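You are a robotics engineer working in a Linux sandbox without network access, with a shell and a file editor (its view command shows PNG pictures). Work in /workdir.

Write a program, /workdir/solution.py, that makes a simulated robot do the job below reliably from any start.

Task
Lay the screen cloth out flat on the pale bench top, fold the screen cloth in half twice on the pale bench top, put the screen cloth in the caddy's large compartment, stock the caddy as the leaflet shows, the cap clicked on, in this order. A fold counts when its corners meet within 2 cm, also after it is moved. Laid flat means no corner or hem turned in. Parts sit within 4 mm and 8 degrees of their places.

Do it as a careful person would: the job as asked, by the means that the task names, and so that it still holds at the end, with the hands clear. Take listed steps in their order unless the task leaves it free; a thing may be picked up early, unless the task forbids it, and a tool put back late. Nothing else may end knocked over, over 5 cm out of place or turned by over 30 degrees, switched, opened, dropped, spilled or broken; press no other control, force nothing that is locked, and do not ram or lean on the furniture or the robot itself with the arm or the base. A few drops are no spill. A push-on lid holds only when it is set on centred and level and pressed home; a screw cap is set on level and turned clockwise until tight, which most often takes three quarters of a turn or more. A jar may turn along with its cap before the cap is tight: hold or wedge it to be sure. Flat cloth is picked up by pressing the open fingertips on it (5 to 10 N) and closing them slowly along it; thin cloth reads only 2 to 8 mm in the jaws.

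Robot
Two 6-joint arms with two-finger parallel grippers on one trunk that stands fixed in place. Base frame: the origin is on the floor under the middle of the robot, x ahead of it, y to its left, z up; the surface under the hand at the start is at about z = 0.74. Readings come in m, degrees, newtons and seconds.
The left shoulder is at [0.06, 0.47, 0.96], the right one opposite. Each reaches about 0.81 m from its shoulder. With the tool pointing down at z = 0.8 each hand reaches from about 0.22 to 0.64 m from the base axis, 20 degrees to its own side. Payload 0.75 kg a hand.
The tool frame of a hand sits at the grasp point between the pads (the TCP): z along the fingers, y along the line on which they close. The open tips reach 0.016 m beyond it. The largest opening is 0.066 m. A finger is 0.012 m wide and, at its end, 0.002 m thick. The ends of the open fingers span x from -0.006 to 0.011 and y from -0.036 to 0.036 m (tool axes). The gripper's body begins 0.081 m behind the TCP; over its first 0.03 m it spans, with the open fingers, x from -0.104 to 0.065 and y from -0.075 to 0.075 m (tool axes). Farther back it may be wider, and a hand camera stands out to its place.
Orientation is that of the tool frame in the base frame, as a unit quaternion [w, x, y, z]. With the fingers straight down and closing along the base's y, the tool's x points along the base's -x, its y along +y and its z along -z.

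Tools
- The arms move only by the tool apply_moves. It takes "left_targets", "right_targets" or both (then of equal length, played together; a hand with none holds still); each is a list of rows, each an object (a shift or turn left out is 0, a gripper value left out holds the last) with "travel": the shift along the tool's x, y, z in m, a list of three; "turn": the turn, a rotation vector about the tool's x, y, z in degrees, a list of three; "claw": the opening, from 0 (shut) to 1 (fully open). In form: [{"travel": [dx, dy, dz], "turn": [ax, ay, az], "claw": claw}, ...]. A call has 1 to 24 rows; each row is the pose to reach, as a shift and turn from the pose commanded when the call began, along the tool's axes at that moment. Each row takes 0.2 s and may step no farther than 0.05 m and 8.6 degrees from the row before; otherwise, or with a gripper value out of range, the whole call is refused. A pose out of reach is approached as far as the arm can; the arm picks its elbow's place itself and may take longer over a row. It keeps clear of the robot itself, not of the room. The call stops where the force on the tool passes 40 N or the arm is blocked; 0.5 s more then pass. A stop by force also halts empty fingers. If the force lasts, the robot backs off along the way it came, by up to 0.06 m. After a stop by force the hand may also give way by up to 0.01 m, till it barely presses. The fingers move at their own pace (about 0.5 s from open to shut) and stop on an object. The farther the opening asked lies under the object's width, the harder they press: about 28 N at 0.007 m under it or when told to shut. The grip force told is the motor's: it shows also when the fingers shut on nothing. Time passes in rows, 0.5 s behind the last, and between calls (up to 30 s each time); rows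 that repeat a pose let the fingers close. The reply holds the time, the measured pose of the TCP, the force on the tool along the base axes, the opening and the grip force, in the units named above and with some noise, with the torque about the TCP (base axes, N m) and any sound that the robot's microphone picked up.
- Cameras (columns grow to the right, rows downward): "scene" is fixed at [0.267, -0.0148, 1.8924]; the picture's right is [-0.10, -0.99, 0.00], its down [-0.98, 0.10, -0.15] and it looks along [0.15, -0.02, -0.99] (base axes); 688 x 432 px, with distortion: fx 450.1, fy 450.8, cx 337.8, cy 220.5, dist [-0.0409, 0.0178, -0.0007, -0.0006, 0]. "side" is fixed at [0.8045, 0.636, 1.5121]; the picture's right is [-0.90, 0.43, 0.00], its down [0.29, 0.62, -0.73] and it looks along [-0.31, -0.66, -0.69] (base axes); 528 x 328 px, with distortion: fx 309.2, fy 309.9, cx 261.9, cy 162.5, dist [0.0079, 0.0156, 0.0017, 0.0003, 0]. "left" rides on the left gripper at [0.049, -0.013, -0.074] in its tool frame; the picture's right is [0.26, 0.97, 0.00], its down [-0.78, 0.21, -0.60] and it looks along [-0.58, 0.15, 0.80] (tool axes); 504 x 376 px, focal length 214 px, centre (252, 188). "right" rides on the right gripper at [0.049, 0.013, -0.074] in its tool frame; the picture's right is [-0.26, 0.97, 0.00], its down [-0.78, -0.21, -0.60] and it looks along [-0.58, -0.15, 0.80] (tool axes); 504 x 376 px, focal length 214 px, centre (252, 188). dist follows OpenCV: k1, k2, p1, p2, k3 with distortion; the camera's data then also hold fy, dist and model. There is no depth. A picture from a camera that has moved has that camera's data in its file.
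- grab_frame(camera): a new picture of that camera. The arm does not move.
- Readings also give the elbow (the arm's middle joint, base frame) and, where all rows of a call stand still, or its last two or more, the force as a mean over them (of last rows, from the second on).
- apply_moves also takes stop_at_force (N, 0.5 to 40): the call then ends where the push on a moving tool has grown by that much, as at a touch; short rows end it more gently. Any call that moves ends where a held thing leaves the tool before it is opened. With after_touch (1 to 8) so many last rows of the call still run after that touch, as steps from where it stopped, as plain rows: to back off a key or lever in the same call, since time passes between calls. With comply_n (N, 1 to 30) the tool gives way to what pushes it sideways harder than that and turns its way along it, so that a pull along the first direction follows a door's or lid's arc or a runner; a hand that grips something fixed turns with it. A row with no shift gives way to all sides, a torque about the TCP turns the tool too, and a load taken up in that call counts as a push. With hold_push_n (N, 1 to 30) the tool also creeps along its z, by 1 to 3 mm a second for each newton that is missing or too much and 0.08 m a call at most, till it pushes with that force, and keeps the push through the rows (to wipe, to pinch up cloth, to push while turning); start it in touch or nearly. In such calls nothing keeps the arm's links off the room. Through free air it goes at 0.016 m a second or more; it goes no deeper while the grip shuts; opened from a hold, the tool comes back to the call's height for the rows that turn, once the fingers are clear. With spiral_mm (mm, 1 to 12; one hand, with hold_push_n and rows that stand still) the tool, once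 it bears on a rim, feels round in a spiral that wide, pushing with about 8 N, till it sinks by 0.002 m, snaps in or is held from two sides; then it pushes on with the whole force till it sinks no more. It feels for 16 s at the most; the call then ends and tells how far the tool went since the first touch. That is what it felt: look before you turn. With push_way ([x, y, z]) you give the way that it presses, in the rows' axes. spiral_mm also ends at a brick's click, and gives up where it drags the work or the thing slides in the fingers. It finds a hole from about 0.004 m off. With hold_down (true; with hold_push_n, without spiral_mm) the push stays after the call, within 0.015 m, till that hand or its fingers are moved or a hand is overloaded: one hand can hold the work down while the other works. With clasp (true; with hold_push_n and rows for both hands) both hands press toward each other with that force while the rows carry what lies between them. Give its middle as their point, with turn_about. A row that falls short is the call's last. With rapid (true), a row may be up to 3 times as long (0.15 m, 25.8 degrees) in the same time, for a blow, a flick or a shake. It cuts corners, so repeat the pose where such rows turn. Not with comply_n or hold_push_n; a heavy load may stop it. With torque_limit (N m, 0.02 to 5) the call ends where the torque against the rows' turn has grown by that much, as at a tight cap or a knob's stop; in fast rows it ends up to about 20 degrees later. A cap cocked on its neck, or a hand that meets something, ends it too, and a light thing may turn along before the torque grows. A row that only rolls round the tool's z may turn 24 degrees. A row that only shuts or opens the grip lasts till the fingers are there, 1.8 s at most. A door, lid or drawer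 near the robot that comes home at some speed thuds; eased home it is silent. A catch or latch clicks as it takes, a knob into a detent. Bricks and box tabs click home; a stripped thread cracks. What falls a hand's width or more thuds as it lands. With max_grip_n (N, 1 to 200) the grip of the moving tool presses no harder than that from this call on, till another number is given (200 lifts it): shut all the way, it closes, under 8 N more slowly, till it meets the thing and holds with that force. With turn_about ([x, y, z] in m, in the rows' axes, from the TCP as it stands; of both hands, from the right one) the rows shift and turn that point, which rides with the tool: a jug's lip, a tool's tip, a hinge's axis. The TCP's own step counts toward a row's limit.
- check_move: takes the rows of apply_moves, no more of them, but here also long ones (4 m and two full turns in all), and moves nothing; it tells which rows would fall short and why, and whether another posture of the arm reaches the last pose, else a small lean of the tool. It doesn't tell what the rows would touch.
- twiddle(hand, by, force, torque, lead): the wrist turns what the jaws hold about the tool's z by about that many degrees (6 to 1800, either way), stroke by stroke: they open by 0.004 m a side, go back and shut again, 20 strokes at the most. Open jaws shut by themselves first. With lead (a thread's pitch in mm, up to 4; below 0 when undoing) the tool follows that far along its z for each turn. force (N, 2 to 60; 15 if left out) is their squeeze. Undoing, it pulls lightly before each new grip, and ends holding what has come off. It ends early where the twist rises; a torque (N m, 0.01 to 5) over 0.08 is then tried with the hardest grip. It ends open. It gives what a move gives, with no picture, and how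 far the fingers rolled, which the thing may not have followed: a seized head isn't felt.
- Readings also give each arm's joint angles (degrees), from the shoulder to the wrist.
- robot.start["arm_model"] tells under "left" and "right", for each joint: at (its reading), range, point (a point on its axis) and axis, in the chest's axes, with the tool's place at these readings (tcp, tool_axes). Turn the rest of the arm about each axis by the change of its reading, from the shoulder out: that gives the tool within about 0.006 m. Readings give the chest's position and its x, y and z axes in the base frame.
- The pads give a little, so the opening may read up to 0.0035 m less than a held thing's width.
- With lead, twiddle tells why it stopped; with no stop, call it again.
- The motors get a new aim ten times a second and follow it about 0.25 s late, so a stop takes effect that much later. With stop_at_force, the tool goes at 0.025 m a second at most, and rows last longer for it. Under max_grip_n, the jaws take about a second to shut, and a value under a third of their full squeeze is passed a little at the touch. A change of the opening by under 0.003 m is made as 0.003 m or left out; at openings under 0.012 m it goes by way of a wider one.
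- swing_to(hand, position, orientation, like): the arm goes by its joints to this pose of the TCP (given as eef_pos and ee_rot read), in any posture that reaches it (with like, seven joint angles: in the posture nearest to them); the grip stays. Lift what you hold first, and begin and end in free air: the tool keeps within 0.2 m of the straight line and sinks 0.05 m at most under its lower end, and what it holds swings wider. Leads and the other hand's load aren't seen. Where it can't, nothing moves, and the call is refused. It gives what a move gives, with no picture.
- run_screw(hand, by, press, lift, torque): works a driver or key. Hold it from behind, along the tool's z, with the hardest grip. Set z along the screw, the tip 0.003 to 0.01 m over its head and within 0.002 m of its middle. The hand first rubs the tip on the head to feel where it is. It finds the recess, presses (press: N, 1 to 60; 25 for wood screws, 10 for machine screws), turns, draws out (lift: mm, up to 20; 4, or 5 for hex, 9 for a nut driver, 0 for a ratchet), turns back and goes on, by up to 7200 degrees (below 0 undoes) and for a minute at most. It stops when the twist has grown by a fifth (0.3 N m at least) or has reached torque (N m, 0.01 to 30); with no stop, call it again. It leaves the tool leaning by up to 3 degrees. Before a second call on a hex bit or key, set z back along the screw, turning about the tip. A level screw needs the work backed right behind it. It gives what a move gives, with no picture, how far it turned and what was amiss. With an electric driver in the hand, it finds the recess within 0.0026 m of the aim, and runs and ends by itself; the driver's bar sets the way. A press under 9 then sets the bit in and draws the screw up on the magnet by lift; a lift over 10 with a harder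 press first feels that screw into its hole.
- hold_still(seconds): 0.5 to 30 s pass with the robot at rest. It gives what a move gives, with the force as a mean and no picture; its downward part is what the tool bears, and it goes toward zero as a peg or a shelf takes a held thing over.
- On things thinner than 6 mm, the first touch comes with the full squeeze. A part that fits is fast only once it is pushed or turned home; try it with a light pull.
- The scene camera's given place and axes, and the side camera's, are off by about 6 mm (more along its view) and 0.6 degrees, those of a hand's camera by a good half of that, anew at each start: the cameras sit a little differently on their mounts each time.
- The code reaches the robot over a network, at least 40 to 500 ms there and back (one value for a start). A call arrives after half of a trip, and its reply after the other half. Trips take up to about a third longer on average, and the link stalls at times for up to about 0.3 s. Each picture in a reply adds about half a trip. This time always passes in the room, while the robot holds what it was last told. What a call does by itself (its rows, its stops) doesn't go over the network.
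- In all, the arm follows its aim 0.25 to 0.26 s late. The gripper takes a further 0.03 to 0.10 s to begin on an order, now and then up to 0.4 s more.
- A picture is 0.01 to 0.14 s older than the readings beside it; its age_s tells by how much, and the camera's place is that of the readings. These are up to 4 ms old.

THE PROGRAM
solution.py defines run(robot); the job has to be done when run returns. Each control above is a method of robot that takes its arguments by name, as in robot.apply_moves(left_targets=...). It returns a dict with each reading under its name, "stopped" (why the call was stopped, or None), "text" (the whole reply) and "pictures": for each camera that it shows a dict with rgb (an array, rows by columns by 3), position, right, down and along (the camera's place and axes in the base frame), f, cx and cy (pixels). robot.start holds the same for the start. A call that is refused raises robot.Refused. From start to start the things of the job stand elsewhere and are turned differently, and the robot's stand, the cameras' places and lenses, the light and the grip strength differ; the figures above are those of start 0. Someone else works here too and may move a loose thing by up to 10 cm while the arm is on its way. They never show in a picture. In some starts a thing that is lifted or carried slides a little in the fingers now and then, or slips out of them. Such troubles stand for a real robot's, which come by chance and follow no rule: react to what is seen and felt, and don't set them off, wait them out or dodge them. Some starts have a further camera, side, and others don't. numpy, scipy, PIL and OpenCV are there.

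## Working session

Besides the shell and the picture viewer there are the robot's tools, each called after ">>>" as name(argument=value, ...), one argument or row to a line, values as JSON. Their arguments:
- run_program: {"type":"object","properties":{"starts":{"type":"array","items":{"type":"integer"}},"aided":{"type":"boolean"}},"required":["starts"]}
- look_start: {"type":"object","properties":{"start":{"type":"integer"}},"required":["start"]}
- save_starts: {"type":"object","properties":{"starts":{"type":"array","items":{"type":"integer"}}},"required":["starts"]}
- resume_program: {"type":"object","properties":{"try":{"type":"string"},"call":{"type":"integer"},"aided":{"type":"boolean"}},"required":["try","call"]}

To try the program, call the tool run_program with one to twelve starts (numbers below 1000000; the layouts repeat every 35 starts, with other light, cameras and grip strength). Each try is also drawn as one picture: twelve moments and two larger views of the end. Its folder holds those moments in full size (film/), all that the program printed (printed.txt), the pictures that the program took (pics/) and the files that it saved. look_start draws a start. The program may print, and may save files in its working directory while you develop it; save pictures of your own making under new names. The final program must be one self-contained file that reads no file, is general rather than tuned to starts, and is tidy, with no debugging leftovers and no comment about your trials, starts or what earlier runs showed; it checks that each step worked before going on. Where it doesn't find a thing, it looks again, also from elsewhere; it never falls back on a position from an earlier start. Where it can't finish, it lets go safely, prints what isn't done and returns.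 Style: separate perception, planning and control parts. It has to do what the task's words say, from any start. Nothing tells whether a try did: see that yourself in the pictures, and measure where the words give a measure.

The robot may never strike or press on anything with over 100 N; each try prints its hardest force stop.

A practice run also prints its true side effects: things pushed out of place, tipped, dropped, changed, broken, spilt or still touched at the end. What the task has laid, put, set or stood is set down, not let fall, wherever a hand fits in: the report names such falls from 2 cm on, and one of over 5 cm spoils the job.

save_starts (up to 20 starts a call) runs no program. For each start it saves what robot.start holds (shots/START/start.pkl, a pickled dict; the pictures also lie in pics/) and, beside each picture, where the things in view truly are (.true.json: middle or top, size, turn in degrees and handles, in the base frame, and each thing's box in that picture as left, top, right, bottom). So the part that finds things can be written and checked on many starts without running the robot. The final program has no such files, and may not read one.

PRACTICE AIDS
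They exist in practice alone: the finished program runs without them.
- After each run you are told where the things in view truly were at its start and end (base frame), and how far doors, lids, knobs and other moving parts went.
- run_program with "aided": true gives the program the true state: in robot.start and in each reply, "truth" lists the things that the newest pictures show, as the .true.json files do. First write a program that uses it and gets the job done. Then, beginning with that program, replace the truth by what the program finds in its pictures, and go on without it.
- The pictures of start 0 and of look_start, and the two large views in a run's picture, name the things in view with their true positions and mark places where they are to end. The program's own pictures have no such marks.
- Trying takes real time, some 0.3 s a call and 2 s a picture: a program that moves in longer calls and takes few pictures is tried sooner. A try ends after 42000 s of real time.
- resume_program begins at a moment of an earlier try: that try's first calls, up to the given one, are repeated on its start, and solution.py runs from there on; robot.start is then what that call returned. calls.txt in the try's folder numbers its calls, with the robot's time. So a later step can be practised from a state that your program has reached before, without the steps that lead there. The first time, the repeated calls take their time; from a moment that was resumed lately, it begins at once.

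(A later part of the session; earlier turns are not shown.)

```bash
cd /workdir; cat dev/dbg.py; ls runs | tail -15; cat dev/z.py
```

```text
import pickle, time, os, traceback
from PIL import Image
np.set_printoptions(precision=4, suppress=True, linewidth=250)
T0=time.time(); NP=[0]; RIG=[None]; TRUTH={}
def mm(a): return np.round(1000*np.asarray(a,float),1).tolist()
def log(*a):
    r=RIG[0]
    with open('log.txt','a') as f: print('[%d t%.0f]'%(r.robot.n,r.reply['t']) if r else '',*a,file=f)
def thing(rig,name): return TRUTH.get(name)
def true_part(rig,part):
    t=TRUTH.get(part.name)
    return 'TRUE(%s foot %.1f tilt %s%s)'%(mm(t['centre'][:2]),1000*t['foot_top_z'][0],t['tilt'],'' if t['n']==rig.robot.n else ' old') if t else 'TRUE?'
def shot(view,tag,pieces=(),k=1):
    im=np.ascontiguousarray(np.clip(view.rgb,0,255).astype(np.uint8))
    for P,c in pieces: cv2.polylines(im,[cv2.convexHull((view.project(P).clip(-2000,2000)*16).astype(np.int32))],True,(255,0,255),1,cv2.LINE_AA,4)
    Image.fromarray(im).save('s%03d_%s.jpg'%(RIG[0].robot.n,tag),quality=92)
def pack(v): return dict(rgb=np.clip(v.rgb+0.5,0,255).astype(np.uint8),place=v.pose.place,axes=v.pose.axes,focal=v.focal,centre=v.centre,dist=v.distortion,hidden=v.hidden)
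def state(rig):
    return dict(scene=(rig.scene_pose.place,rig.scene_pose.axes),arms={s:dict(e=a.errors.values,cmd=(a.command.place,a.command.axes),aim=a.aim,way=a.way,trim=a.trim,opening=a.opening) for s,a in rig.arms.items()})
def load_state(rig,name):
    d=pickle.load(open(name,'rb')); rig.scene_pose=Pose(*d['scene'])
    for s,a in rig.arms.items():
        v=d['arms'][s]; a.errors.values=v['e']; a.command=Pose(*v['cmd']); a.aim=v['aim']; a.way=v['way']; a.trim=v['trim']; a.opening=v['opening']; a.in_step=True
    rig.robot.n=d['n']; return d
class Counted:
    def __init__(s,robot,base=0): s._r=robot; s.n=base; s.start=robot.start; s.Refused=robot.Refused; s.note(robot.start)
    def note(s,r):
        for t in r.get('truth') or []: TRUTH[t['name']]={**t,'n':s.n}
    def __getattr__(s,k):
        f=getattr(s._r,k)
        def g(**kw):
            r=f(**kw); s.n+=1; s.note(r); L=r['text'].split('\n'); i=[j for j,l in enumerate(L) if l.startswith('chest axes')]
            note=[l for l in L[i[0]+1:] if not l.startswith('stops so far')] if i else []
            if note or r.get('stopped'): log('NOTE',k,' | '.join(note)[:400],'STOPPED',r.get('stopped'),{a:b for a,b in r.items() if 'sound' in a or 'hear' in a})
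            return r
        return g
def begin(robot,path=None):
    rig=RIG[0]=Rig(Counted(robot))
    if path: rig.extra=load_state(rig,'/workdir/runs/'+path)
    return rig
def checkpoint(rig,name,**extra):
    rig.take(rig.robot.hold_still(seconds=0.5))
    pickle.dump({**state(rig),'n':rig.robot.n,**extra},open(name+'.pkl','wb')); log('CHECKPOINT',name,'real %.0f'%(time.time()-T0))
def top_view(view,marks=(),lo=(0.2,-0.6),hi=(0.75,0.5),cell=0.0015,outline=None):
    g=Grid(np.array(lo),np.array(hi),cell); im=np.clip(cv2.remap(view.rgb.astype(np.float32),g.pixels(view),None,cv2.INTER_CUBIC),0,255).astype(np.uint8)
    if outline is not None: cv2.polylines(im,[(g.index(outline.points)[:,::-1]*16).astype(np.int32)],True,(0,0,255),1,cv2.LINE_AA,4)
    for k,m in enumerate(marks):
        p=tuple(int(v) for v in g.index(np.array(m))[::-1]); cv2.circle(im,p,3,(255,0,0),1); cv2.putText(im,str(k),(p[0]+4,p[1]-4),0,.4,(255,0,0),1)
    return im
def top(rig,tag,view=None,extra=(),**kw):
    view=view or rig.look('scene'); c=TRUTH.get('screen cloth') or {}
    Image.fromarray(top_view(view,list(c.get('own_corners',[]))+list(extra),**kw)).save('s%03d_%s_top.jpg'%(rig.robot.n,tag),quality=92)
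    return view
def keep(view,tag,h=None):
    rig=RIG[0]; d=dict(view=pack(view),truth={k:v for k,v in TRUTH.items()},n=rig.robot.n)
    if h is not None:
        hand=h.arm.pose; g=h.held.carried(h.grip,hand)
        d.update(part=h.part.name,side=h.side,hand=(hand.place,hand.axes),guess=(g.foot,g.axis),width=h.arm.width,seated=[p.name for p in h.bench.seated],caddy=(h.bench.caddy.middle,h.bench.caddy.yaw))
    pickle.dump(d,open('k%03d_%s.pkl'%(rig.robot.n,tag),'wb'))
def tc():
    t=TRUTH.get('screen cloth'); return np.array(t['own_corners'])
def clog(tag):
    t=TRUTH.get('screen cloth')
    if t: C=tc(); log(tag,'corners',np.round(C*1000).astype(int).tolist(),'gaps',np.round(1000*length(C[:,None]-C[None])[np.triu_indices(4,1)]).astype(int).tolist(),'open',t['lies_open'],'top',t['top_z'],'' if t['n']==RIG[0].robot.n else 'old')
def csnap(scene,bench,tag,extra=()):
    rig=RIG[0]; o=bench.cloth; clog(tag)
    if o is None: return
    l,b=o.sides(); log(tag,'area %.3f'%(o.area/CLOTH_SIDE**2),'sides',mm(l),'bulge',mm(b),'miss',mm(-o.depth(o.full_corners())),'FLAT' if lies_flat(o) else '')
    top(rig,tag,scene,lo=bench.place(-0.02,1.04),hi=bench.place(0.46,0.08),cell=0.0016)
    pickle.dump(dict(view=pack(scene),outline=o.points,truth=dict(TRUTH),held=np.array(extra),corner=bench.corner,tray=(bench.tray.middle,bench.tray.yaw),caddy=(bench.caddy.middle,bench.caddy.yaw)),open('c%03d_%s.pkl'%(rig.robot.n,tag),'wb'))
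FILM=[]
def film(rig,tag):
    for c in FILM: shot(rig.look(c),tag+'_'+c[0])
def rejoin(robot,path,n):
    rig=begin(robot,path); rig.robot.n=n
    for s in SIDES: rig.arms[s].lost_command(); rig.arms[s].opening=rig.arms[s].width; rig.resume(s)
    return rig
SNAPS=itertools.count()
def stage_hook(rig,bench,k): checkpoint(rig,'st%d_%d'%(k,rig.robot.n+1),faces=bench.fold_faces)
048_start10
049_start10
050_start10
051_start0
051_start12
051_start18
051_start19
051_start2
051_start21
051_start27
051_start3
051_start4
051_start5
051_start6
051_start7
# z.py cols file... : c*.pkl -> zoomed top view round the cloth with true corners; jpg as is
from a23 import *
from PIL import Image
import os
def zoomed(f,half=0.17,cell=0.0009):
    b,V,d=loadc(f); m=b.cloth.middle; g=Grid(m-half,m+half,cell)
    im=np.clip(cv2.remap(V.rgb.astype(np.float32),g.pixels(V,BENCH_Z+0.005),None,cv2.INTER_CUBIC),0,255).astype(np.uint8)
    for k,c in enumerate(d['truth'].get('screen cloth',{}).get('own_corners',[])):
        p=tuple(int(v) for v in g.index(np.array(c))[::-1]); cv2.circle(im,p,3,(255,0,0),1); cv2.putText(im,str(k),(p[0]+4,p[1]-4+10*(k%2)),0,.4,(255,0,0),1)
    return im
cols=int(sys.argv[1]); ims=[]
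for pat in sys.argv[2:]:
    for f in sorted(glob.glob('/workdir/runs/'+pat)):
        im=zoomed(f) if f.endswith('.pkl') else np.array(Image.open(f).convert('RGB'))
        s=min(376/im.shape[0],504/im.shape[1]); im=cv2.resize(im,None,fx=s,fy=s,interpolation=cv2.INTER_AREA)
        cv2.putText(im,'/'.join(f.split('/')[-2:])[:-4],(3,12),0,.42,(0,0,255),1); ims.append(im)
rows=[]
for i in range(0,len(ims),cols):
    rows.append(np.hstack([np.pad(x,((0,378-x.shape[0]),(0,2),(0,0))) for x in ims[i:i+cols]]))
W=max(r.shape[1] for r in rows); os.makedirs('/workdir/view',exist_ok=True)
Image.fromarray(np.vstack([np.pad(r,((0,0),(0,W-r.shape[1]),(0,0))) for r in rows])).save('/workdir/view/a.png')
```

```bash
cd /workdir/runs; for d in 051_*; do echo "== $d"; grep -E "STEP|MISHAP|TROUBLE|END" $d/log.txt | cut -c1-130 | sed 's/the cloth does not lie as it should/NOTLIE/; s/the fingers have not caught the cloth/NOTCAUGHT/; s/lay the cloth out flat/FLAT/; s/fold it in half again/F2/; s/fold it in half/F1/' | tr '\n' ';' | cut -c1-1500; echo; done
```

```text
== 051_start0
[353 t840] STEP FLAT True [298.1, 298.8];[370 t884] STEP F1 False [143.8, 305.9];[370 t884] MISHAP F1 NOTLIE;[1139 t2768] TROUBLE Traceback (most recent call last):;[1140 t2772] END ['FLAT', 'F1', 'F2', 'put it in the caddy', 'put the screen cle;

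== 051_start12
[175 t381] MISHAP NOTCAUGHT;[187 t407] MISHAP NOTCAUGHT;[432 t905] TROUBLE Traceback (most recent call last):;[433 t909] END ['FLAT', 'F1', 'F2', 'put it in the caddy', 'put the screen clean;

== 051_start18
[271 t595] STEP FLAT True [296.3, 296.6];[289 t638] STEP F1 True [146.3, 296.9];[312 t689] STEP F2 True [148.0, 160.0];[324 t720] STEP put it in the caddy False [123.8, 240.5];[324 t720] MISHAP put it in the caddy NOTLIE;[426 t988] STEP FLAT True [290.0, 301.6];[445 t1044] STEP F1 True [152.6, 297.9];[461 t1080] MISHAP F2 NOTCAUGHT;[489 t1138] STEP F2 False [150.1, 161.2];[489 t1138] MISHAP F2 NOTLIE;[651 t1531] STEP FLAT True [294.2, 298.9];[668 t1575] STEP F1 True [149.0, 302.0];[684 t1612] MISHAP F2 NOTCAUGHT;[712 t1672] STEP F2 False [148.6, 163.8];[712 t1672] MISHAP F2 NOTLIE;[900 t2138] STEP FLAT False [291.6, 297.4];[900 t2138] MISHAP FLAT NOTLIE;[1190 t2818] STEP FLAT True [293.5, 298.6];[1207 t2860] STEP F1 False [146.0, 304.0];[1207 t2860] MISHAP F1 NOTLIE;[1329 t3139] STEP FLAT True [291.6, 297.5];[1346 t3182] STEP F1 False [147.2, 302.2];[1346 t3182] MISHAP F1 NOTLIE;[1357 t3206] MISHAP NOTCAUGHT;[1584 t3750] STEP FLAT True [295.0, 296.0];[1601 t3793] STEP F1 False [146.7, 301.9];[1601 t3793] MISHAP F1 NOTLIE;[1807 t4277] STEP FLAT True [292.2, 295.9];[1824 t4320] STEP F1 False [150.5, 309.9];[1824 t4320] MISHAP F1 NOTLIE;[1827 t4325] TROUBLE Traceback (most recent call last):;[1828 t4329] END ['F1', 'F2', 'put it in the caddy', 'put the screen cleaner in its place', 'put t;

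== 051_start19
[174 t344] STEP FLAT True [296.3, 302.7];[191 t382] STEP F1 True [152.3, 299.1];[214 t427] STEP F2 True [150.8, 153.9];[226 t457] STEP put it in the caddy False [150.8, 154.2];[226 t457] MISHAP put it in the caddy NOTLIE;[329 t678] STEP FLAT True [297.1, 297.8];[346 t715] STEP F1 True [153.1, 298.1];[369 t760] STEP F2 True [153.2, 154.3];[381 t790] STEP put it in the caddy False [131.4, 229.7];[381 t790] MISHAP put it in the caddy NOTLIE;[1267 t2682] TROUBLE Traceback (most recent call last):;[1268 t2686] END ['FLAT', 'F1', 'F2', 'put it in the caddy', 'put the screen cle;

== 051_start2
[580 t1346] STEP FLAT True [291.6, 302.2];[599 t1401] STEP F1 True [148.0, 299.0];[622 t1454] STEP F2 False [151.4, 153.5];[622 t1454] MISHAP F2 NOTLIE;[721 t1713] MISHAP NOTCAUGHT;[817 t1949] MISHAP NOTCAUGHT;[1054 t2489] STEP FLAT True [294.4, 298.3];[1071 t2533] STEP F1 True [147.8, 296.1];[1094 t2585] STEP F2 False [151.6, 151.8];[1094 t2585] MISHAP F2 NOTLIE;[1500 t3534] STEP FLAT True [295.5, 298.2];[1517 t3582] STEP F1 True [147.4, 303.1];[1540 t3635] STEP F2 True [149.6, 152.2];[1552 t3667] STEP put it in the caddy False [130.6, 247.2];[1552 t3667] MISHAP put it in the caddy NOTLIE;[1796 t4266] STEP FLAT True [296.4, 296.4];[1813 t4310] STEP F1 True [144.9, 295.7];[1836 t4363] STEP F2 False [155.9, 157.3];[1836 t4363] MISHAP F2 NOTLIE;[1863 t4432] MISHAP NOTCAUGHT;[1877 t4467] MISHAP NOTCAUGHT;[1891 t4504] MISHAP NOTCAUGHT;[1904 t4536] MISHAP NOTCAUGHT;[1916 t4566] MISHAP NOTCAUGHT;[1929 t4599] MISHAP NOTCAUGHT;[1942 t4632] MISHAP NOTCAUGHT;[1954 t4663] MISHAP NOTCAUGHT;[2045 t4895] MISHAP NOTCAUGHT;[2053 t4909] TROUBLE Traceback (most recent call last):;[2054 t4913] END ['FLAT', 'F1', 'F2', 'put it in the caddy', 'put the screen cle;

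== 051_start21
[48 t105] MISHAP the air bulb is not where it was;[54 t118] MISHAP the air bulb is not where it was;[60 t132] MISHAP the air bulb is not where it was;[66 t145] MISHAP the air bulb is not where it was;[72 t158] MISHAP the air bulb is not where it was;[78 t172] MISHAP the air bulb is not where it was;[84 t185] MISHAP the air bulb is not where it was;[90 t199] MISHAP the air bulb is not where it was;[96 t212] MISHAP the air bulb is not where it was;[102 t226] MISHAP the air bulb is not where it was;[108 t240] MISHAP the air bulb is not where it was;[114 t254] MISHAP the air bulb is not where it was;[1257 t2705] TROUBLE Traceback (most recent call last):;[1258 t2713] END ['FLAT', 'F1', 'F2', 'put it in the caddy', 'put the screen cle;

== 051_start27
[102 t194] MISHAP the hand does not get to the screen cleaner;[162 t298] MISHAP NOTCAUGHT;[174 t325] MISHAP NOTCAUGHT;[241 t478] STEP FLAT True [296.7, 298.0];[258 t516] STEP F1 True [148.3, 303.1];[281 t562] STEP F2 False [154.0, 165.0];[281 t562] MISHAP F2 NOTLIE;[374 t766] STEP FLAT True [290.0, 303.4];[391 t803] STEP F1 False [149.1, 315.8];[391 t803] MISHAP F1 NOTLIE;[648 t1350] STEP FLAT True [289.3, 297.0];[665 t1387] STEP F1 True [149.0, 298.1];[688 t1438] STEP F2 False [162.7, 217.6];[688 t1438] MISHAP F2 NOTLIE;[752 t1579] MISHAP NOTCAUGHT;[768 t1609] MISHAP NOTCAUGHT;[784 t1639] MISHAP NOTCAUGHT;[800 t1673] MISHAP NOTCAUGHT;[816 t1709] MISHAP NOTCAUGHT;[832 t1739] MISHAP NOTCAUGHT;[849 t1772] MISHAP NOTCAUGHT;[955 t1998] STEP FLAT True [291.1, 301.9];[972 t2036] STEP F1 True [147.1, 300.1];[988 t2067] MISHAP F2 NOTCAUGHT;[1016 t2122] STEP F2 False [147.6, 165.1];[1016 t2122] MISHAP F2 NOTLIE;[1197 t2501] STEP FLAT True [295.3, 296.9];[1214 t2538] STEP F1 False [147.1, 304.6];[1214 t2538] MISHAP F1 NOTLIE;[1357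 t2854] MISHAP NOTCAUGHT;[1803 t3816] TROUBLE Traceback (most recent call last):;[1804 t3820] END ['FLAT', 'F1', 'F2', 'put it in the caddy', 'put the screen cle;

== 051_start3
[218 t464] STEP FLAT True [295.1, 299.0];[235 t502] STEP F1 False [148.5, 301.0];[235 t502] MISHAP F1 NOTLIE;[269 t574] MISHAP NOTCAUGHT;[468 t997] STEP FLAT True [295.9, 298.1];[485 t1040] STEP F1 True [146.4, 297.3];[508 t1086] STEP F2 True [150.4, 154.6];[520 t1116] STEP put it in the caddy False [150.1, 155.8];[520 t1116] MISHAP put it in the caddy NOTLIE;[1022 t2190] STEP FLAT True [295.0, 297.2];[1039 t2228] STEP F1 True [148.7, 298.1];[1062 t2275] STEP F2 False [153.2, 169.3];[1062 t2275] MISHAP F2 NOTLIE;[1260 t2700] STEP FLAT True [294.8, 299.0];[1277 t2744] STEP F1 True [148.6, 297.5];[1300 t2790] STEP F2 True [151.0, 159.0];[1312 t2819] STEP put it in the caddy False [149.0, 162.0];[1312 t2819] MISHAP put it in the caddy NOTLIE;[1420 t3063] STEP FLAT True [294.5, 297.5];[1437 t3102] STEP F1 True [147.5, 299.1];[1460 t3153] STEP F2 False [150.9, 155.9];[1460 t3153] MISHAP F2 NOTLIE;[1554 t3362] MISHAP NOTCAUGHT;[1569 t3390] MISHAP NOTCAUGHT;[1873 t4034] STEP FLAT False [294.8, 299.8];[1873 t4034] MISHAP FLAT NOTLIE;[1950 t4201] STEP FLAT True [291.9, 303.7];[1969 t4260] STEP F1 True [148.5, 302.0];[1992 t4308] STEP F2 False [150.7, 162.2];[1992 t4308] MISHAP F2 NOTLIE;[2072 t4478] MISHAP NOTCAUGHT;[2089 t4513] MISHAP NOTCAUGHT;[2106 t4548] MISHAP NOTCAUGHT;[2139 t4621] MISHAP the cloth is not in the fingers, or the hand was stopped: stopped in row 12 (left hand): the held thing left t;[2273 t4946] TROUBLE Traceback (most recent call last):;[2274 t4953] END ['FLAT', 

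== 051_start4
[628 t1446] TROUBLE Traceback (most recent call last):;[629 t1450] END ['FLAT', 'F1', 'F2', 'put it in the caddy', 'put the screen clea;

== 051_start5
[94 t201] MISHAP NOTCAUGHT;[106 t227] MISHAP NOTCAUGHT;[118 t253] MISHAP NOTCAUGHT;[130 t279] MISHAP NOTCAUGHT;[142 t305] MISHAP NOTCAUGHT;[269 t605] STEP FLAT True [294.2, 297.4];[286 t647] STEP F1 False [151.3, 307.0];[286 t647] MISHAP F1 NOTLIE;[420 t940] STEP FLAT True [293.0, 294.5];[437 t983] STEP F1 True [146.0, 296.0];[460 t1033] STEP F2 False [151.2, 159.6];[460 t1033] MISHAP F2 NOTLIE;[1301 t3003] TROUBLE Traceback (most recent call last):;[1302 t3007] END ['FLAT', 'F1', 'F2', 'put it in the caddy', 'put the screen cle;

== 051_start6
[327 t784] STEP FLAT True [291.5, 303.2];[344 t827] STEP F1 True [147.6, 300.0];[367 t880] STEP F2 False [152.1, 152.2];[367 t880] MISHAP F2 NOTLIE;[1177 t2842] TROUBLE Traceback (most recent call last):;[1178 t2846] END ['FLAT', 'F1', 'F2', 'put it in the caddy', 'put the screen cle;

== 051_start7
[979 t2044] TROUBLE Traceback (most recent call last):;[980 t2047] END ['FLAT', 'F1', 'F2', 'put it in the caddy', 'put the screen clea;
```

```bash
cd /workdir/dev; cat a23.py | head -30; cat > a25.py <<'EOF'
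# table of steps in a run: truth vs check
from a23 import *
import re
def steps(run):
    for d in sorted(glob.glob('/workdir/runs/%s_start*'%run),key=lambda s:int(s.split('start')[1])):
        for l in open(d+'/log.txt'):
            m=re.match(r'\[(\d+) t(\d+)\] STEP (.*) (True|False) (.*)',l)
            if m:
                f=sorted(glob.glob(d+'/c%03d_*.pkl'%int(m[1])))
                yield d.split('start')[1],int(m[1]),{'lay the cloth out flat':0,'fold it in half':1,'fold it in half again':2,'put it in the caddy':3}[m[3]],m[4]=='True',f[-1]
if __name__=='__main__':
    for k in (1,2,3):
      for s,n,kk,ok,f in steps(sys.argv[1]):
        if kk!=k: continue
        b,V,d=loadc(f); t=d['truth']['screen cloth']; C=np.array(t['own_corners']); g=np.sort(length(C[:,None]-C[None])[np.triu_indices(4,1)])
        g=g[:2] if k==1 else g
        o=b.cloth
        print(k,'%2s'%s,'%4d'%n,'ok ' if ok else 'BAD','gaps',np.round(g*1000).astype(int),'z',np.round((C[:,2]-.74)*1000).astype(int),'box',np.round(o.box()*1000).astype(int),'sh %.2f'%(o.share*2**min(k,2)),'miss',np.round(-1000*o.depth(o.full_corners())).astype(int),'room %.0f'%(1000*room_at(b,o.points).min()) if k<3 else 'out %.0f'%(1000*b.compartment().beside(o.points).max()))
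EOF
python3 a25.py 051
```

```text
from fake import *
import lib,time,glob,pickle,re,sys
lib.log=lambda *a:None; lib.mm=lambda a:np.round(1000*np.asarray(a,float)).astype(int).tolist()
def loadc(f):
    d=pickle.load(open(f,'rb')); b=fake_bench(0,0); b.corner=d['corner']; b.tray=replace(TRAY,middle=d['tray'][0],yaw=d['tray'][1]); b.caddy=replace(CADDY,middle=d['caddy'][0],yaw=d['caddy'][1])
    b.loose={BRUSH:resting(BRUSH,b.tray.middle,BENCH_Z+LINING)}; b.cloth=Outline(d['outline'])
    v=d['view']; V=View.__new__(View); V.rgb=v['rgb']; V.pose=Pose(v['place'],v['axes']); V.focal=v['focal']; V.centre=v['centre']; V.distortion=v['dist']; V.cache={}; V.hidden=v['hidden']
    return b,V,d
def files(run): return sorted(glob.glob('/workdir/runs/%s_start*/c*.pkl'%run),key=lambda f:(int(re.search(r'start(\d+)',f)[1]),int(re.search(r'/c(\d+)',f)[1])))
if __name__=='__main__':
  for f in files('041')[::2]:
    b,V,d=loadc(f); t=time.time(); g=plan_deep_hold(ERR,b,d['held'].reshape(-1,2),0); H=whole_hems(b.cloth,d['held'].reshape(-1,2))
    if b.cloth.share<0.68 and not g: continue
    out='%s:%s %.2f hems %s'%(re.search(r'start(\d+)',f)[1],f.split('_')[-1][:-4],b.cloth.share,[round(float(c),1) for c,_ in H[:4]])
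    if g:
        paths,key=raising_bar(ERR,b,g); start,tw=bar_between(g); ways=TOWARDS if (b.cloth.middle-start[:2])@direction(start[3]+90)>0 else AWAY
        key[4]=0.265; P=plan_bar_lay(ERR,b,key,tw,0.22,ways,sheet_shape(0.265,0.22,0.115),[(0,0.067),(0,0.058),(-0.035,0.008),(-0.035,0.002)])
        out+=' %s %s'%('near' if ways is TOWARDS else 'far',P and (P[1],[(lib.mm(P[0][s][-1].tip[:2]),round(float(P[0][s][-1].axes[2,1]),2)) for s in SIDES]))
    t1=time.time()-t; t=time.time(); F=b.cloth.frame()
    if b.cloth.share>0.68: out+=' pulls %s'%[bool(plan_pull(ERR,b,c)) for c in (F[::2],F[1::2])]
    print(out,'%.1f %.1f'%(t1,time.time()-t))
  b,V,d=loadc(glob.glob('/workdir/runs/041_start1/c*_f2.pkl')[0]); c=d['truth']['swab tube']['centre']; p=V.project(np.array([c[0],c[1],0.83])).round().astype(int)
  T=tints(V)[p[1]-7:p[1]+8:2,p[0]-7:p[0]+8:2]; np.set_printoptions(precision=2,suppress=True,linewidth=200); print(V.rgb[p[1],p[0]]); print(T[3:5,2:6].reshape(-1,3).T); print(TUBE)
1  0  370 BAD gaps [13 16] z [4 9 1 1] box [144 306] sh 0.94 miss [10  3  7 13] room 13
1  2  599 ok  gaps [9 9] z [ 2  7 11  1] box [148 299] sh 0.98 miss [9 2 0 3] room 26
1  2 1071 ok  gaps [5 7] z [6 1 1 3] box [148 296] sh 0.97 miss [1 4 3 3] room 26
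1  2 1517 ok  gaps [11 15] z [6 1 1 2] box [147 303] sh 0.99 miss [8 2 6 3] room 24
1  2 1813 ok  gaps [11 18] z [11 17  1  1] box [145 296] sh 0.97 miss [6 0 2 7] room 38
1  3  235 BAD gaps [ 8 27] z [ 7  4  7 14] box [148 301] sh 0.99 miss [ 2  3 13  7] room 24
1  3  485 ok  gaps [ 8 11] z [15 11  7 14] box [146 297] sh 0.98 miss [3 4 4 2] room 26
1  3 1039 ok  gaps [ 5 10] z [11  5  5  1] box [149 298] sh 0.99 miss [1 2 4 4] room 23
1  3 1277 ok  gaps [13 17] z [6 1 8 5] box [149 297] sh 0.98 miss [10 10  5  4] room 27
1  3 1437 ok  gaps [10 11] z [12  8  1  1] box [148 299] sh 0.97 miss [0 4 2 4] room 28
1  3 1969 ok  gaps [ 6 11] z [ 6  1  6 13] box [148 302] sh 0.97 miss [6 1 3 6] room 26
1  5  286 BAD gaps [15 27] z [11  5  2 11] box [151 307] sh 1.01 miss [ 1  1  8 16] room 33
1  5  437 ok  gaps [5 7] z [6 9 7 8] box [146 296] sh 0.96 miss [2 3 3 4] room 40
1  6  344 ok  gaps [4 6] z [4 1 2 3] box [148 300] sh 0.98 miss [7 1 2 5] room 15
1 18  289 ok  gaps [7 7] z [ 7 10  5  1] box [146 297] sh 0.97 miss [7 3 4 4] room 38
1 18  445 ok  gaps [20 35] z [14 17  1  1] box [152 298] sh 0.98 miss [1 1 5 8] room 34
1 18  668 ok  gaps [13 20] z [4 9 1 3] box [149 303] sh 0.98 miss [2 6 9 4] room 39
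1 18 1207 BAD gaps [20 25] z [ 3 20  3 11] box [146 304] sh 0.97 miss [ 2 11 13  7] room 30
1 18 1346 BAD gaps [15 30] z [ 5 16  5 10] box [147 302] sh 0.97 miss [10  1  9 13] room 37
1 18 1601 BAD gaps [15 36] z [ 3 20  3 10] box [147 302] sh 0.97 miss [ 7  2  9 13] room 39
1 18 1824 BAD gaps [25 26] z [ 4 17  1 17] box [150 310] sh 0.98 miss [ 3  5  5 13] room 33
1 19  191 ok  gaps [6 7] z [2 3 1 1] box [152 299] sh 1.02 miss [2 3 2 6] room 18
1 19  346 ok  gaps [5 7] z [1 6 7 3] box [153 298] sh 1.01 miss [3 4 2 5] room 19
1 27  258 ok  gaps [16 16] z [1 1 9 6] box [148 303] sh 0.98 miss [ 5 10  9  4] room 14
1 27  391 BAD gaps [28 34] z [ 9 14  1  1] box [149 316] sh 1.00 miss [ 3  7 15 18] room 13
1 27  665 ok  gaps [6 6] z [1 7 9 2] box [149 298] sh 0.98 miss [3 4 3 6] room 14
1 27  972 ok  gaps [6 6] z [4 9 4 6] box [147 300] sh 0.97 miss [3 3 4 4] room 16
1 27 1214 BAD gaps [11 18] z [1 6 3 3] box [147 305] sh 0.98 miss [ 2  7 14  5] room 27
2  2  622 BAD gaps [ 5  9 10 18 21 26] z [8 1 1 9] box [151 153] sh 1.01 miss [14  4  4  2] room 59
2  2 1094 BAD gaps [ 3  4  6 20 24 26] z [4 9 9 9] box [151 152] sh 1.01 miss [12  5  4  1] room 61
2  2 1540 ok  gaps [ 6  7  8 21 26 26] z [ 6 10 11 13] box [150 152] sh 1.00 miss [12  2  5  3] room 59
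2  2 1836 BAD gaps [13 19 23 33 34 46] z [13  1  7  2] box [156 157] sh 1.02 miss [21  3  9 -3] room 54
2  3  508 ok  gaps [ 8 13 16 19 23 27] z [12 13  1  1] box [150 155] sh 1.02 miss [8 7 6 3] room 67
2  3 1062 BAD gaps [13 26 31 38 45 65] z [ 5  8 11  7] box [153 169] sh 1.05 miss [0 6 9 7] room 67
2  3 1300 ok  gaps [12 18 21 28 30 33] z [ 1  2 13 10] box [151 159] sh 1.04 miss [9 6 9 6] room 65
2  3 1460 BAD gaps [ 4 20 23 24 26 40] z [6 9 5 5] box [151 156] sh 1.01 miss [13  4  4  4] room 48
2  3 1992 BAD gaps [ 6 14 15 30 33 33] z [ 5  6 12 13] box [151 162] sh 1.04 miss [ 6  4  1 19] room 63
2  5  460 BAD gaps [10 10 14 45 50 54] z [ 1  2  9 15] box [150 161] sh 1.03 miss [ 8 16  4  3] room 59
2  6  367 BAD gaps [ 4 14 17 20 27 30] z [ 7 10  2  7] box [152 152] sh 1.01 miss [14  2  6  4] room 60
2 18  312 ok  gaps [ 6 15 16 16 17 19] z [1 1 8 6] box [148 160] sh 0.99 miss [ 2  8  4 11] room 60
2 18  489 BAD gaps [ 5 27 30 40 40 42] z [ 1 20  3  2] box [150 161] sh 1.02 miss [12  4 10 10] room 58
2 18  712 BAD gaps [17 17 23 28 36 38] z [2 1 5 5] box [149 164] sh 1.02 miss [17  2 13  5] room 51
2 19  214 ok  gaps [ 4  5  5 11 12 15] z [1 6 5 2] box [151 154] sh 1.03 miss [8 2 3 2] room 56
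2 19  369 ok  gaps [ 8 10 11 12 16 23] z [3 1 8 6] box [153 154] sh 1.02 miss [11  3  1  4] room 59
2 27  281 BAD gaps [ 2 19 21 35 43 43] z [2 1 1 8] box [154 165] sh 1.04 miss [ 3  7 17 16] room 65
2 27  688 BAD gaps [ 39 130 133 142 143 158] z [ 3 12  8  3] box [163 217] sh 1.11 miss [15 20 14  1] room 43
2 27 1016 BAD gaps [11 21 21 22 28 31] z [ 3  1  1 11] box [148 165] sh 1.02 miss [10  3 10  9] room 67
3  2 1552 BAD gaps [  6  53 144 149 165 170] z [10 14  8  9] box [131 247] sh 1.10 miss [ 0  0 30 13] out 66
3  3  520 BAD gaps [ 4 10 28 31 32 34] z [21 17  5  5] box [150 156] sh 1.00 miss [15  1  5  4] out -20
3  3 1312 BAD gaps [14 15 21 21 22 28] z [10  5 12 18] box [149 162] sh 1.01 miss [ 6  6 16 10] out -19
3 18  324 BAD gaps [ 29  44 114 121 140 146] z [ 1  5  7 30] box [124 240] sh 1.00 miss [19 60 22 11] out 51
3 19  226 BAD gaps [ 2  9 18 20 24 25] z [ 5 10 10  7] box [151 154] sh 0.99 miss [14  6  4  1] out -15
3 19  381 BAD gaps [ 11  17 118 121 123 125] z [ 6  5 12 23] box [131 230] sh 1.07 miss [-1 23 17  8] out 48
```

```bash
cd /workdir/dev; python3 z.py 4 '051_start2/c622*' '051_start2/c1094*' '051_start2/c1540*' '051_start2/c1552*' '051_start19/c214*' '051_start19/c226*' '051_start19/c369*' '051_start19/c381*' '051_start6/c344*' '051_start6/c367*' '051_start5/c437*' '051_start5/c460*'
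```

```text
(no output)
```

View /workdir/view/a.png

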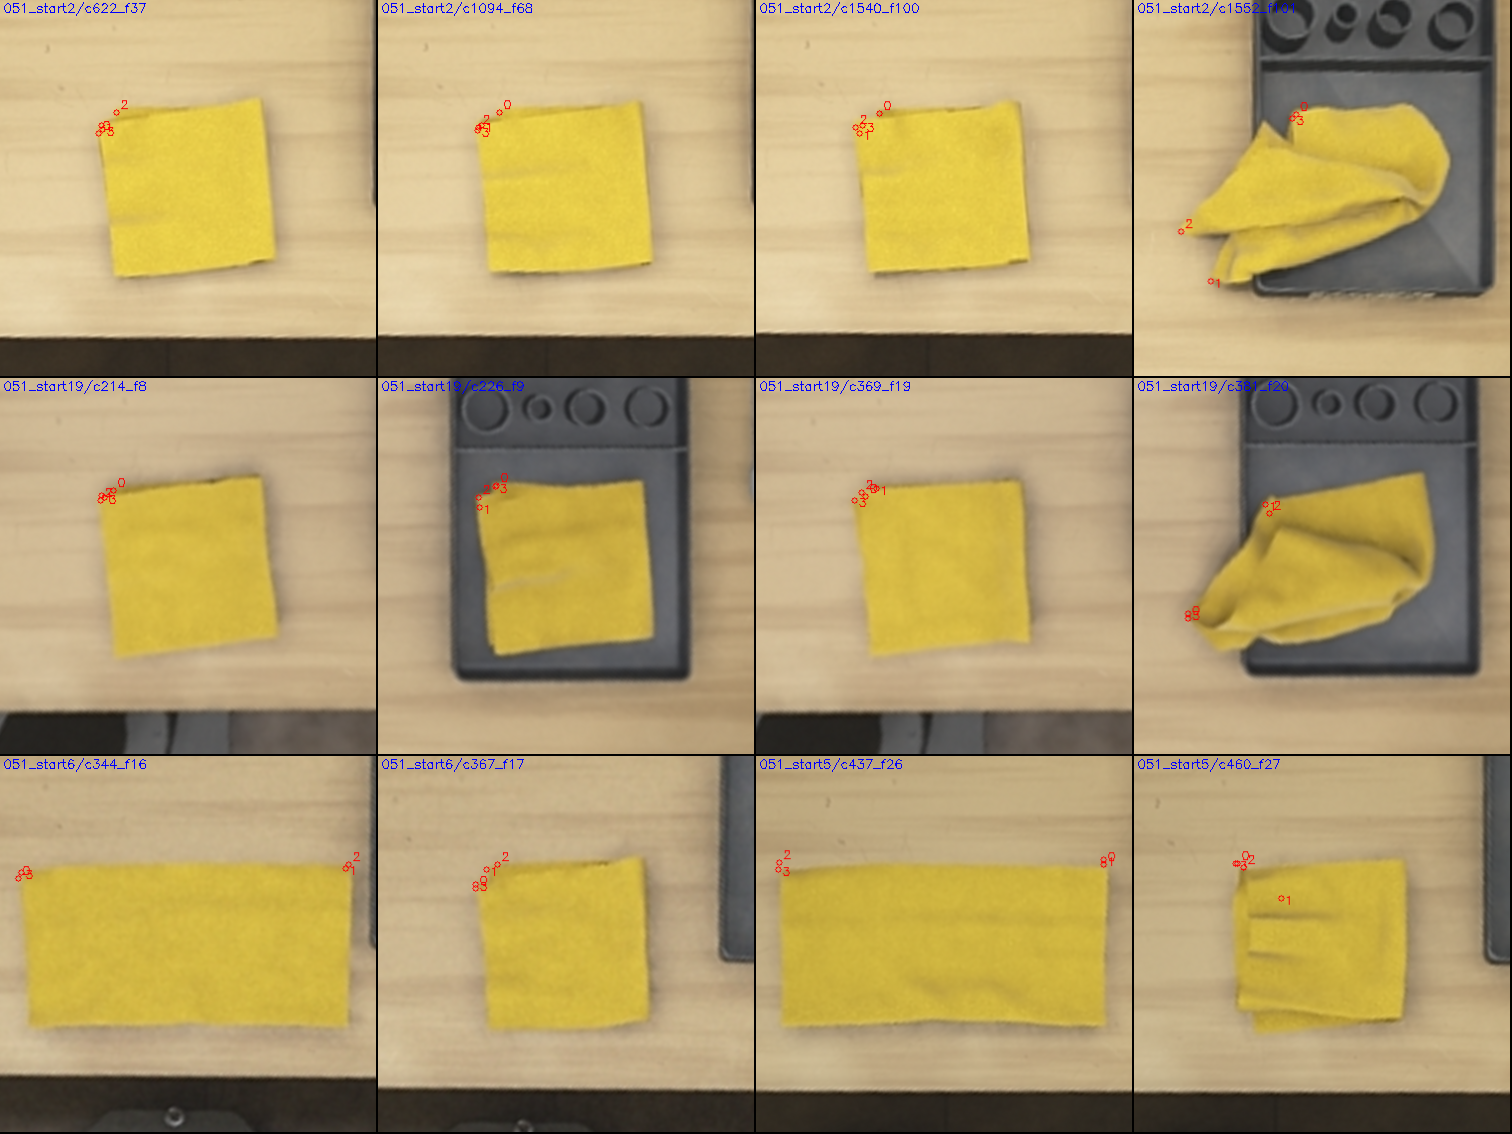

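```bash
cd /workdir/dev; python3 -c "import mujoco" 2>&1; which gcc g++ cc clang; python3 -c "import numba" 2>&1 | tail -1; cat > a26.py <<'EOF'
from a25 import *
S=list(steps(sys.argv[1])); prev=None
for s,n,k,ok,f in S:
    b,V,d=loadc(f); t=d['truth']['screen cloth']; C=np.array(t['own_corners'])*1000; o=b.cloth
    if k==0:
        D=np.round([length(C[0]-C[2]),length(C[1]-C[3])]).astype(int); flat=C
        line='%2s %4d diag %s z %s'%(s,n,D,np.round(C[:,2]-740).astype(int)); continue
    if k==1:
        # pairs
        r=np.argsort(C[:,1]); R=sorted(r[:2],key=lambda i:flat[i,0]); L=sorted(r[2:],key=lambda i:flat[i,0])   # bottom first
        m,inw=o.side_facing(np.array([-1,0])); m=m*1000; rt=np.array([inw[1],-inw[0]])
        uv=lambda i:np.round([(C[i,:2]-m)@inw,(C[i,:2]-m)@rt]).astype(int).tolist()
        print(line,'| F1 Lb',uv(L[0]),'Lt',uv(L[1]),'Rb',uv(R[0]),'Rt',uv(R[1]),'top',round(1000*t['top_z']-740)); order=[R[0],R[1],L[1],L[0]]
    else:
        m,inw=o.side_facing(np.array([0,-1])); m=m*1000; rt=np.array([inw[1],-inw[0]])
        print('      ','F2' if k==2 else 'CA','u',np.round((C[order,:2]-m)@inw).astype(int),'v',np.round((C[order,:2]-m)@rt).astype(int),'z',np.round(C[order,2]-740).astype(int),'top',round(1000*t['top_z']-740))
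print(t)
EOF
python3 a26.py 051; grep -h END ../runs/051*/log.txt | sed 's/END.*real/real/'
```

```text
ModuleNotFoundError: No module named 'numba'
 0  353 diag [415 419] z [1 1 3 1] | F1 Lb [121, -156] Lt [109, -165] Rb [144, 141] Rt [151, 131] top 26
 2  580 diag [420 394] z [2 1 4 1] | F1 Lb [132, -147] Lt [138, -141] Rb [129, 147] Rt [135, 152] top 16
       F2 u [147 132 147 150] v [64 74 61 57] z [1 1 9 8] top 18
 2 1054 diag [410 415] z [ 1 11  4  2] | F1 Lb [129, -148] Lt [133, -149] Rb [135, 149] Rt [139, 146] top 16
       F2 u [146 129 150 149] v [64 74 59 62] z [9 4 9 9] top 22
 2 1500 diag [418 395] z [ 1 15  4  1] | F1 Lb [136, -152] Lt [141, -138] Rb [137, 143] Rt [132, 152] top 12
       F2 u [147 128 144 150] v [54 71 61 60] z [10  6 13 11] top 22
       CA u [237 113 118 247] v [-59  57  54  -8] z [14 10  9  8] top 46
 2 1796 diag [409 411] z [ 6 11  7  6] | F1 Lb [133, -147] Lt [135, -144] Rb [135, 149] Rt [131, 143] top 17
       F2 u [142 110 142 154] v [69 63 58 50] z [ 7  1 13  2] top 27
 3  218 diag [407 410] z [ 3  1  1 16] | F1 Lb [148, -141] Lt [148, -134] Rb [144, 154] Rt [118, 157] top 16
 3  468 diag [413 406] z [ 4  1  1 12] | F1 Lb [131, -144] Lt [139, -150] Rb [140, 145] Rt [142, 142] top 15
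       F2 u [146 130 149 149] v [73 74 67 59] z [ 1  1 12 13] top 26
       CA u [148 147 153 145] v [70 66 43 38] z [ 5  5 21 17] top 46
 3 1022 diag [410 410] z [6 1 3 9] | F1 Lb [139, -147] Lt [141, -143] Rb [142, 148] Rt [144, 147] top 14
       F2 u [132 116 142 168] v [49 76 40 38] z [ 7  5  8 11] top 32
 3 1260 diag [417 398] z [6 9 1 1] | F1 Lb [142, -150] Lt [126, -143] Rb [145, 141] Rt [135, 148] top 19
       F2 u [158 130 145 160] v [59 71 50 64] z [ 2  1 10 13] top 32
       CA u [167 148 149 167] v [40 33 44 53] z [ 5 10 18 12] top 44
 3 1420 diag [416 410] z [7 1 8 4] | F1 Lb [133, -150] Lt [138, -145] Rb [136, 147] Rt [139, 148] top 16
       F2 u [152 135 148 153] v [67 82 44 63] z [5 6 9 5] top 33
 3 1950 diag [415 390] z [ 7 18  1  7] | F1 Lb [138, -146] Lt [143, -139] Rb [132, 150] Rt [133, 154] top 23
       F2 u [161 133 150 161] v [60 78 53 61] z [ 6  5 13 12] top 36
 5  269 diag [410 413] z [8 1 1 3] | F1 Lb [151, -147] Lt [127, -157] Rb [149, 148] Rt [155, 136] top 16
 5  420 diag [409 404] z [1 5 4 1] | F1 Lb [138, -148] Lt [145, -147] Rb [141, 147] Rt [145, 147] top 16
       F2 u [153 113 148 155] v [67 35 63 67] z [ 1  2  9 15] top 26
 6  327 diag [419 403] z [ 1 12  1  1] | F1 Lb [132, -154] Lt [137, -151] Rb [140, 143] Rt [143, 146] top 13
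       F2 u [144 134 154 154] v [68 73 55 51] z [10  2  7  7] top 23
18  271 diag [413 417] z [1 4 3 1] | F1 Lb [142, -146] Lt [148, -144] Rb [137, 149] Rt [143, 149] top 18
       F2 u [158 144 146 161] v [67 58 72 66] z [1 1 8 6] top 31
       CA u [235 150 109 239] v [-36  40  25 -37] z [ 1  5  7 30] top 63
18  426 diag [416 393] z [ 7 11  7  4] | F1 Lb [151, -144] Lt [120, -146] Rb [143, 153] Rt [147, 139] top 17
       F2 u [157 121 144 159] v [66 82 52 71] z [ 2  1 20  3] top 35
18  651 diag [417 412] z [1 1 1 1] | F1 Lb [144, -152] Lt [135, -143] Rb [151, 144] Rt [132, 149] top 22
       F2 u [154 132 148 161] v [79 86 52 64] z [1 2 5 5] top 40
18 1190 diag [418 392] z [ 2 16  2  1] | F1 Lb [148, -146] Lt [147, -128] Rb [131, 143] Rt [126, 161] top 22
18 1329 diag [404 403] z [ 3 15  2  1] | F1 Lb [148, -147] Lt [122, -154] Rb [142, 142] Rt [153, 134] top 21
18 1584 diag [402 403] z [ 5 18  1  1] | F1 Lb [149, -146] Lt [118, -151] Rb [141, 143] Rt [152, 134] top 20
18 1807 diag [413 398] z [ 3  1  1 15] | F1 Lb [128, -142] Lt [117, -162] Rb [143, 150] Rt [142, 131] top 17
19  174 diag [420 407] z [1 1 1 1] | F1 Lb [139, -147] Lt [145, -144] Rb [139, 149] Rt [144, 152] top 14
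       F2 u [142 133 144 145] v [69 75 71 68] z [2 1 6 5] top 17
       CA u [133 132 148 149] v [78 79 60 69] z [ 7  5 10 10] top 26
19  329 diag [408 418] z [4 5 5 1] | F1 Lb [138, -153] Lt [140, -150] Rb [142, 145] Rt [146, 147] top 14
       F2 u [142 132 146 152] v [65 72 69 62] z [3 1 8 6] top 21
       CA u [226 147 143 226] v [-47  49  40 -43] z [ 6  5 12 23] top 60
27  241 diag [418 401] z [9 3 6 1] | F1 Lb [136, -150] Lt [125, -140] Rb [138, 146] Rt [126, 153] top 16
       F2 u [158 120 142 159] v [50 70 43 52] z [1 1 8 2] top 26
27  374 diag [419 393] z [13 11  1  4] | F1 Lb [115, -162] Lt [135, -137] Rb [147, 133] Rt [134, 157] top 32
27  648 diag [413 406] z [1 1 2 1] | F1 Lb [136, -143] Lt [142, -142] Rb [130, 155] Rt [136, 152] top 15
       F2 u [-13 107 141  94] v [ -79  -31  -47 -172] z [ 3  3  8 12] top 45
27  955 diag [400 418] z [1 5 2 1] | F1 Lb [135, -146] Lt [138, -141] Rb [133, 151] Rt [137, 151] top 15
       F2 u [164 136 146 164] v [48 43 61 52] z [ 1  1  3 11] top 29
27 1197 diag [413 411] z [1 1 3 1] | F1 Lb [132, -154] Lt [134, -143] Rb [146, 142] Rt [132, 151] top 23
{'name': 'screen cloth', 'centre': [0.361, -0.139, 0.744], 'corners': [[0.292, 0.0, 0.754], [0.284, -0.278, 0.741], [0.429, -0.284, 0.746], [0.431, 0.012, 0.743]], 'top_z': 0.763, 'own_corners': [[0.414, -0.292, 0.741], [0.429, -0.284, 0.746], [0.431, 0.012, 0.743], [0.432, 0.001, 0.743]], 'lies_open': 0.49, 'n': 1214}
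[1140 t2772] real 8540
[433 t909] real 3045
[1828 t4329] real 14518
[1268 t2686] real 9215
[2054 t4913] real 16492
[1258 t2713] real 8057
[1804 t3820] real 13715
[2274 t4953] real 18359
[629 t1450] real 4499
[1302 t3007] real 9565
[1178 t2846] real 8967
[980 t2047] real 6326which: no gcc in (/usr/local/sbin:/usr/local/bin:/usr/sbin:/usr/bin:/sbin:/bin)
which: no g++ in (/usr/local/sbin:/usr/local/bin:/usr/sbin:/usr/bin:/sbin:/bin)
which: no cc in (/usr/local/sbin:/usr/local/bin:/usr/sbin:/usr/bin:/sbin:/bin)
which: no clang in (/usr/local/sbin:/usr/local/bin:/usr/sbin:/usr/bin:/sbin:/bin)
```

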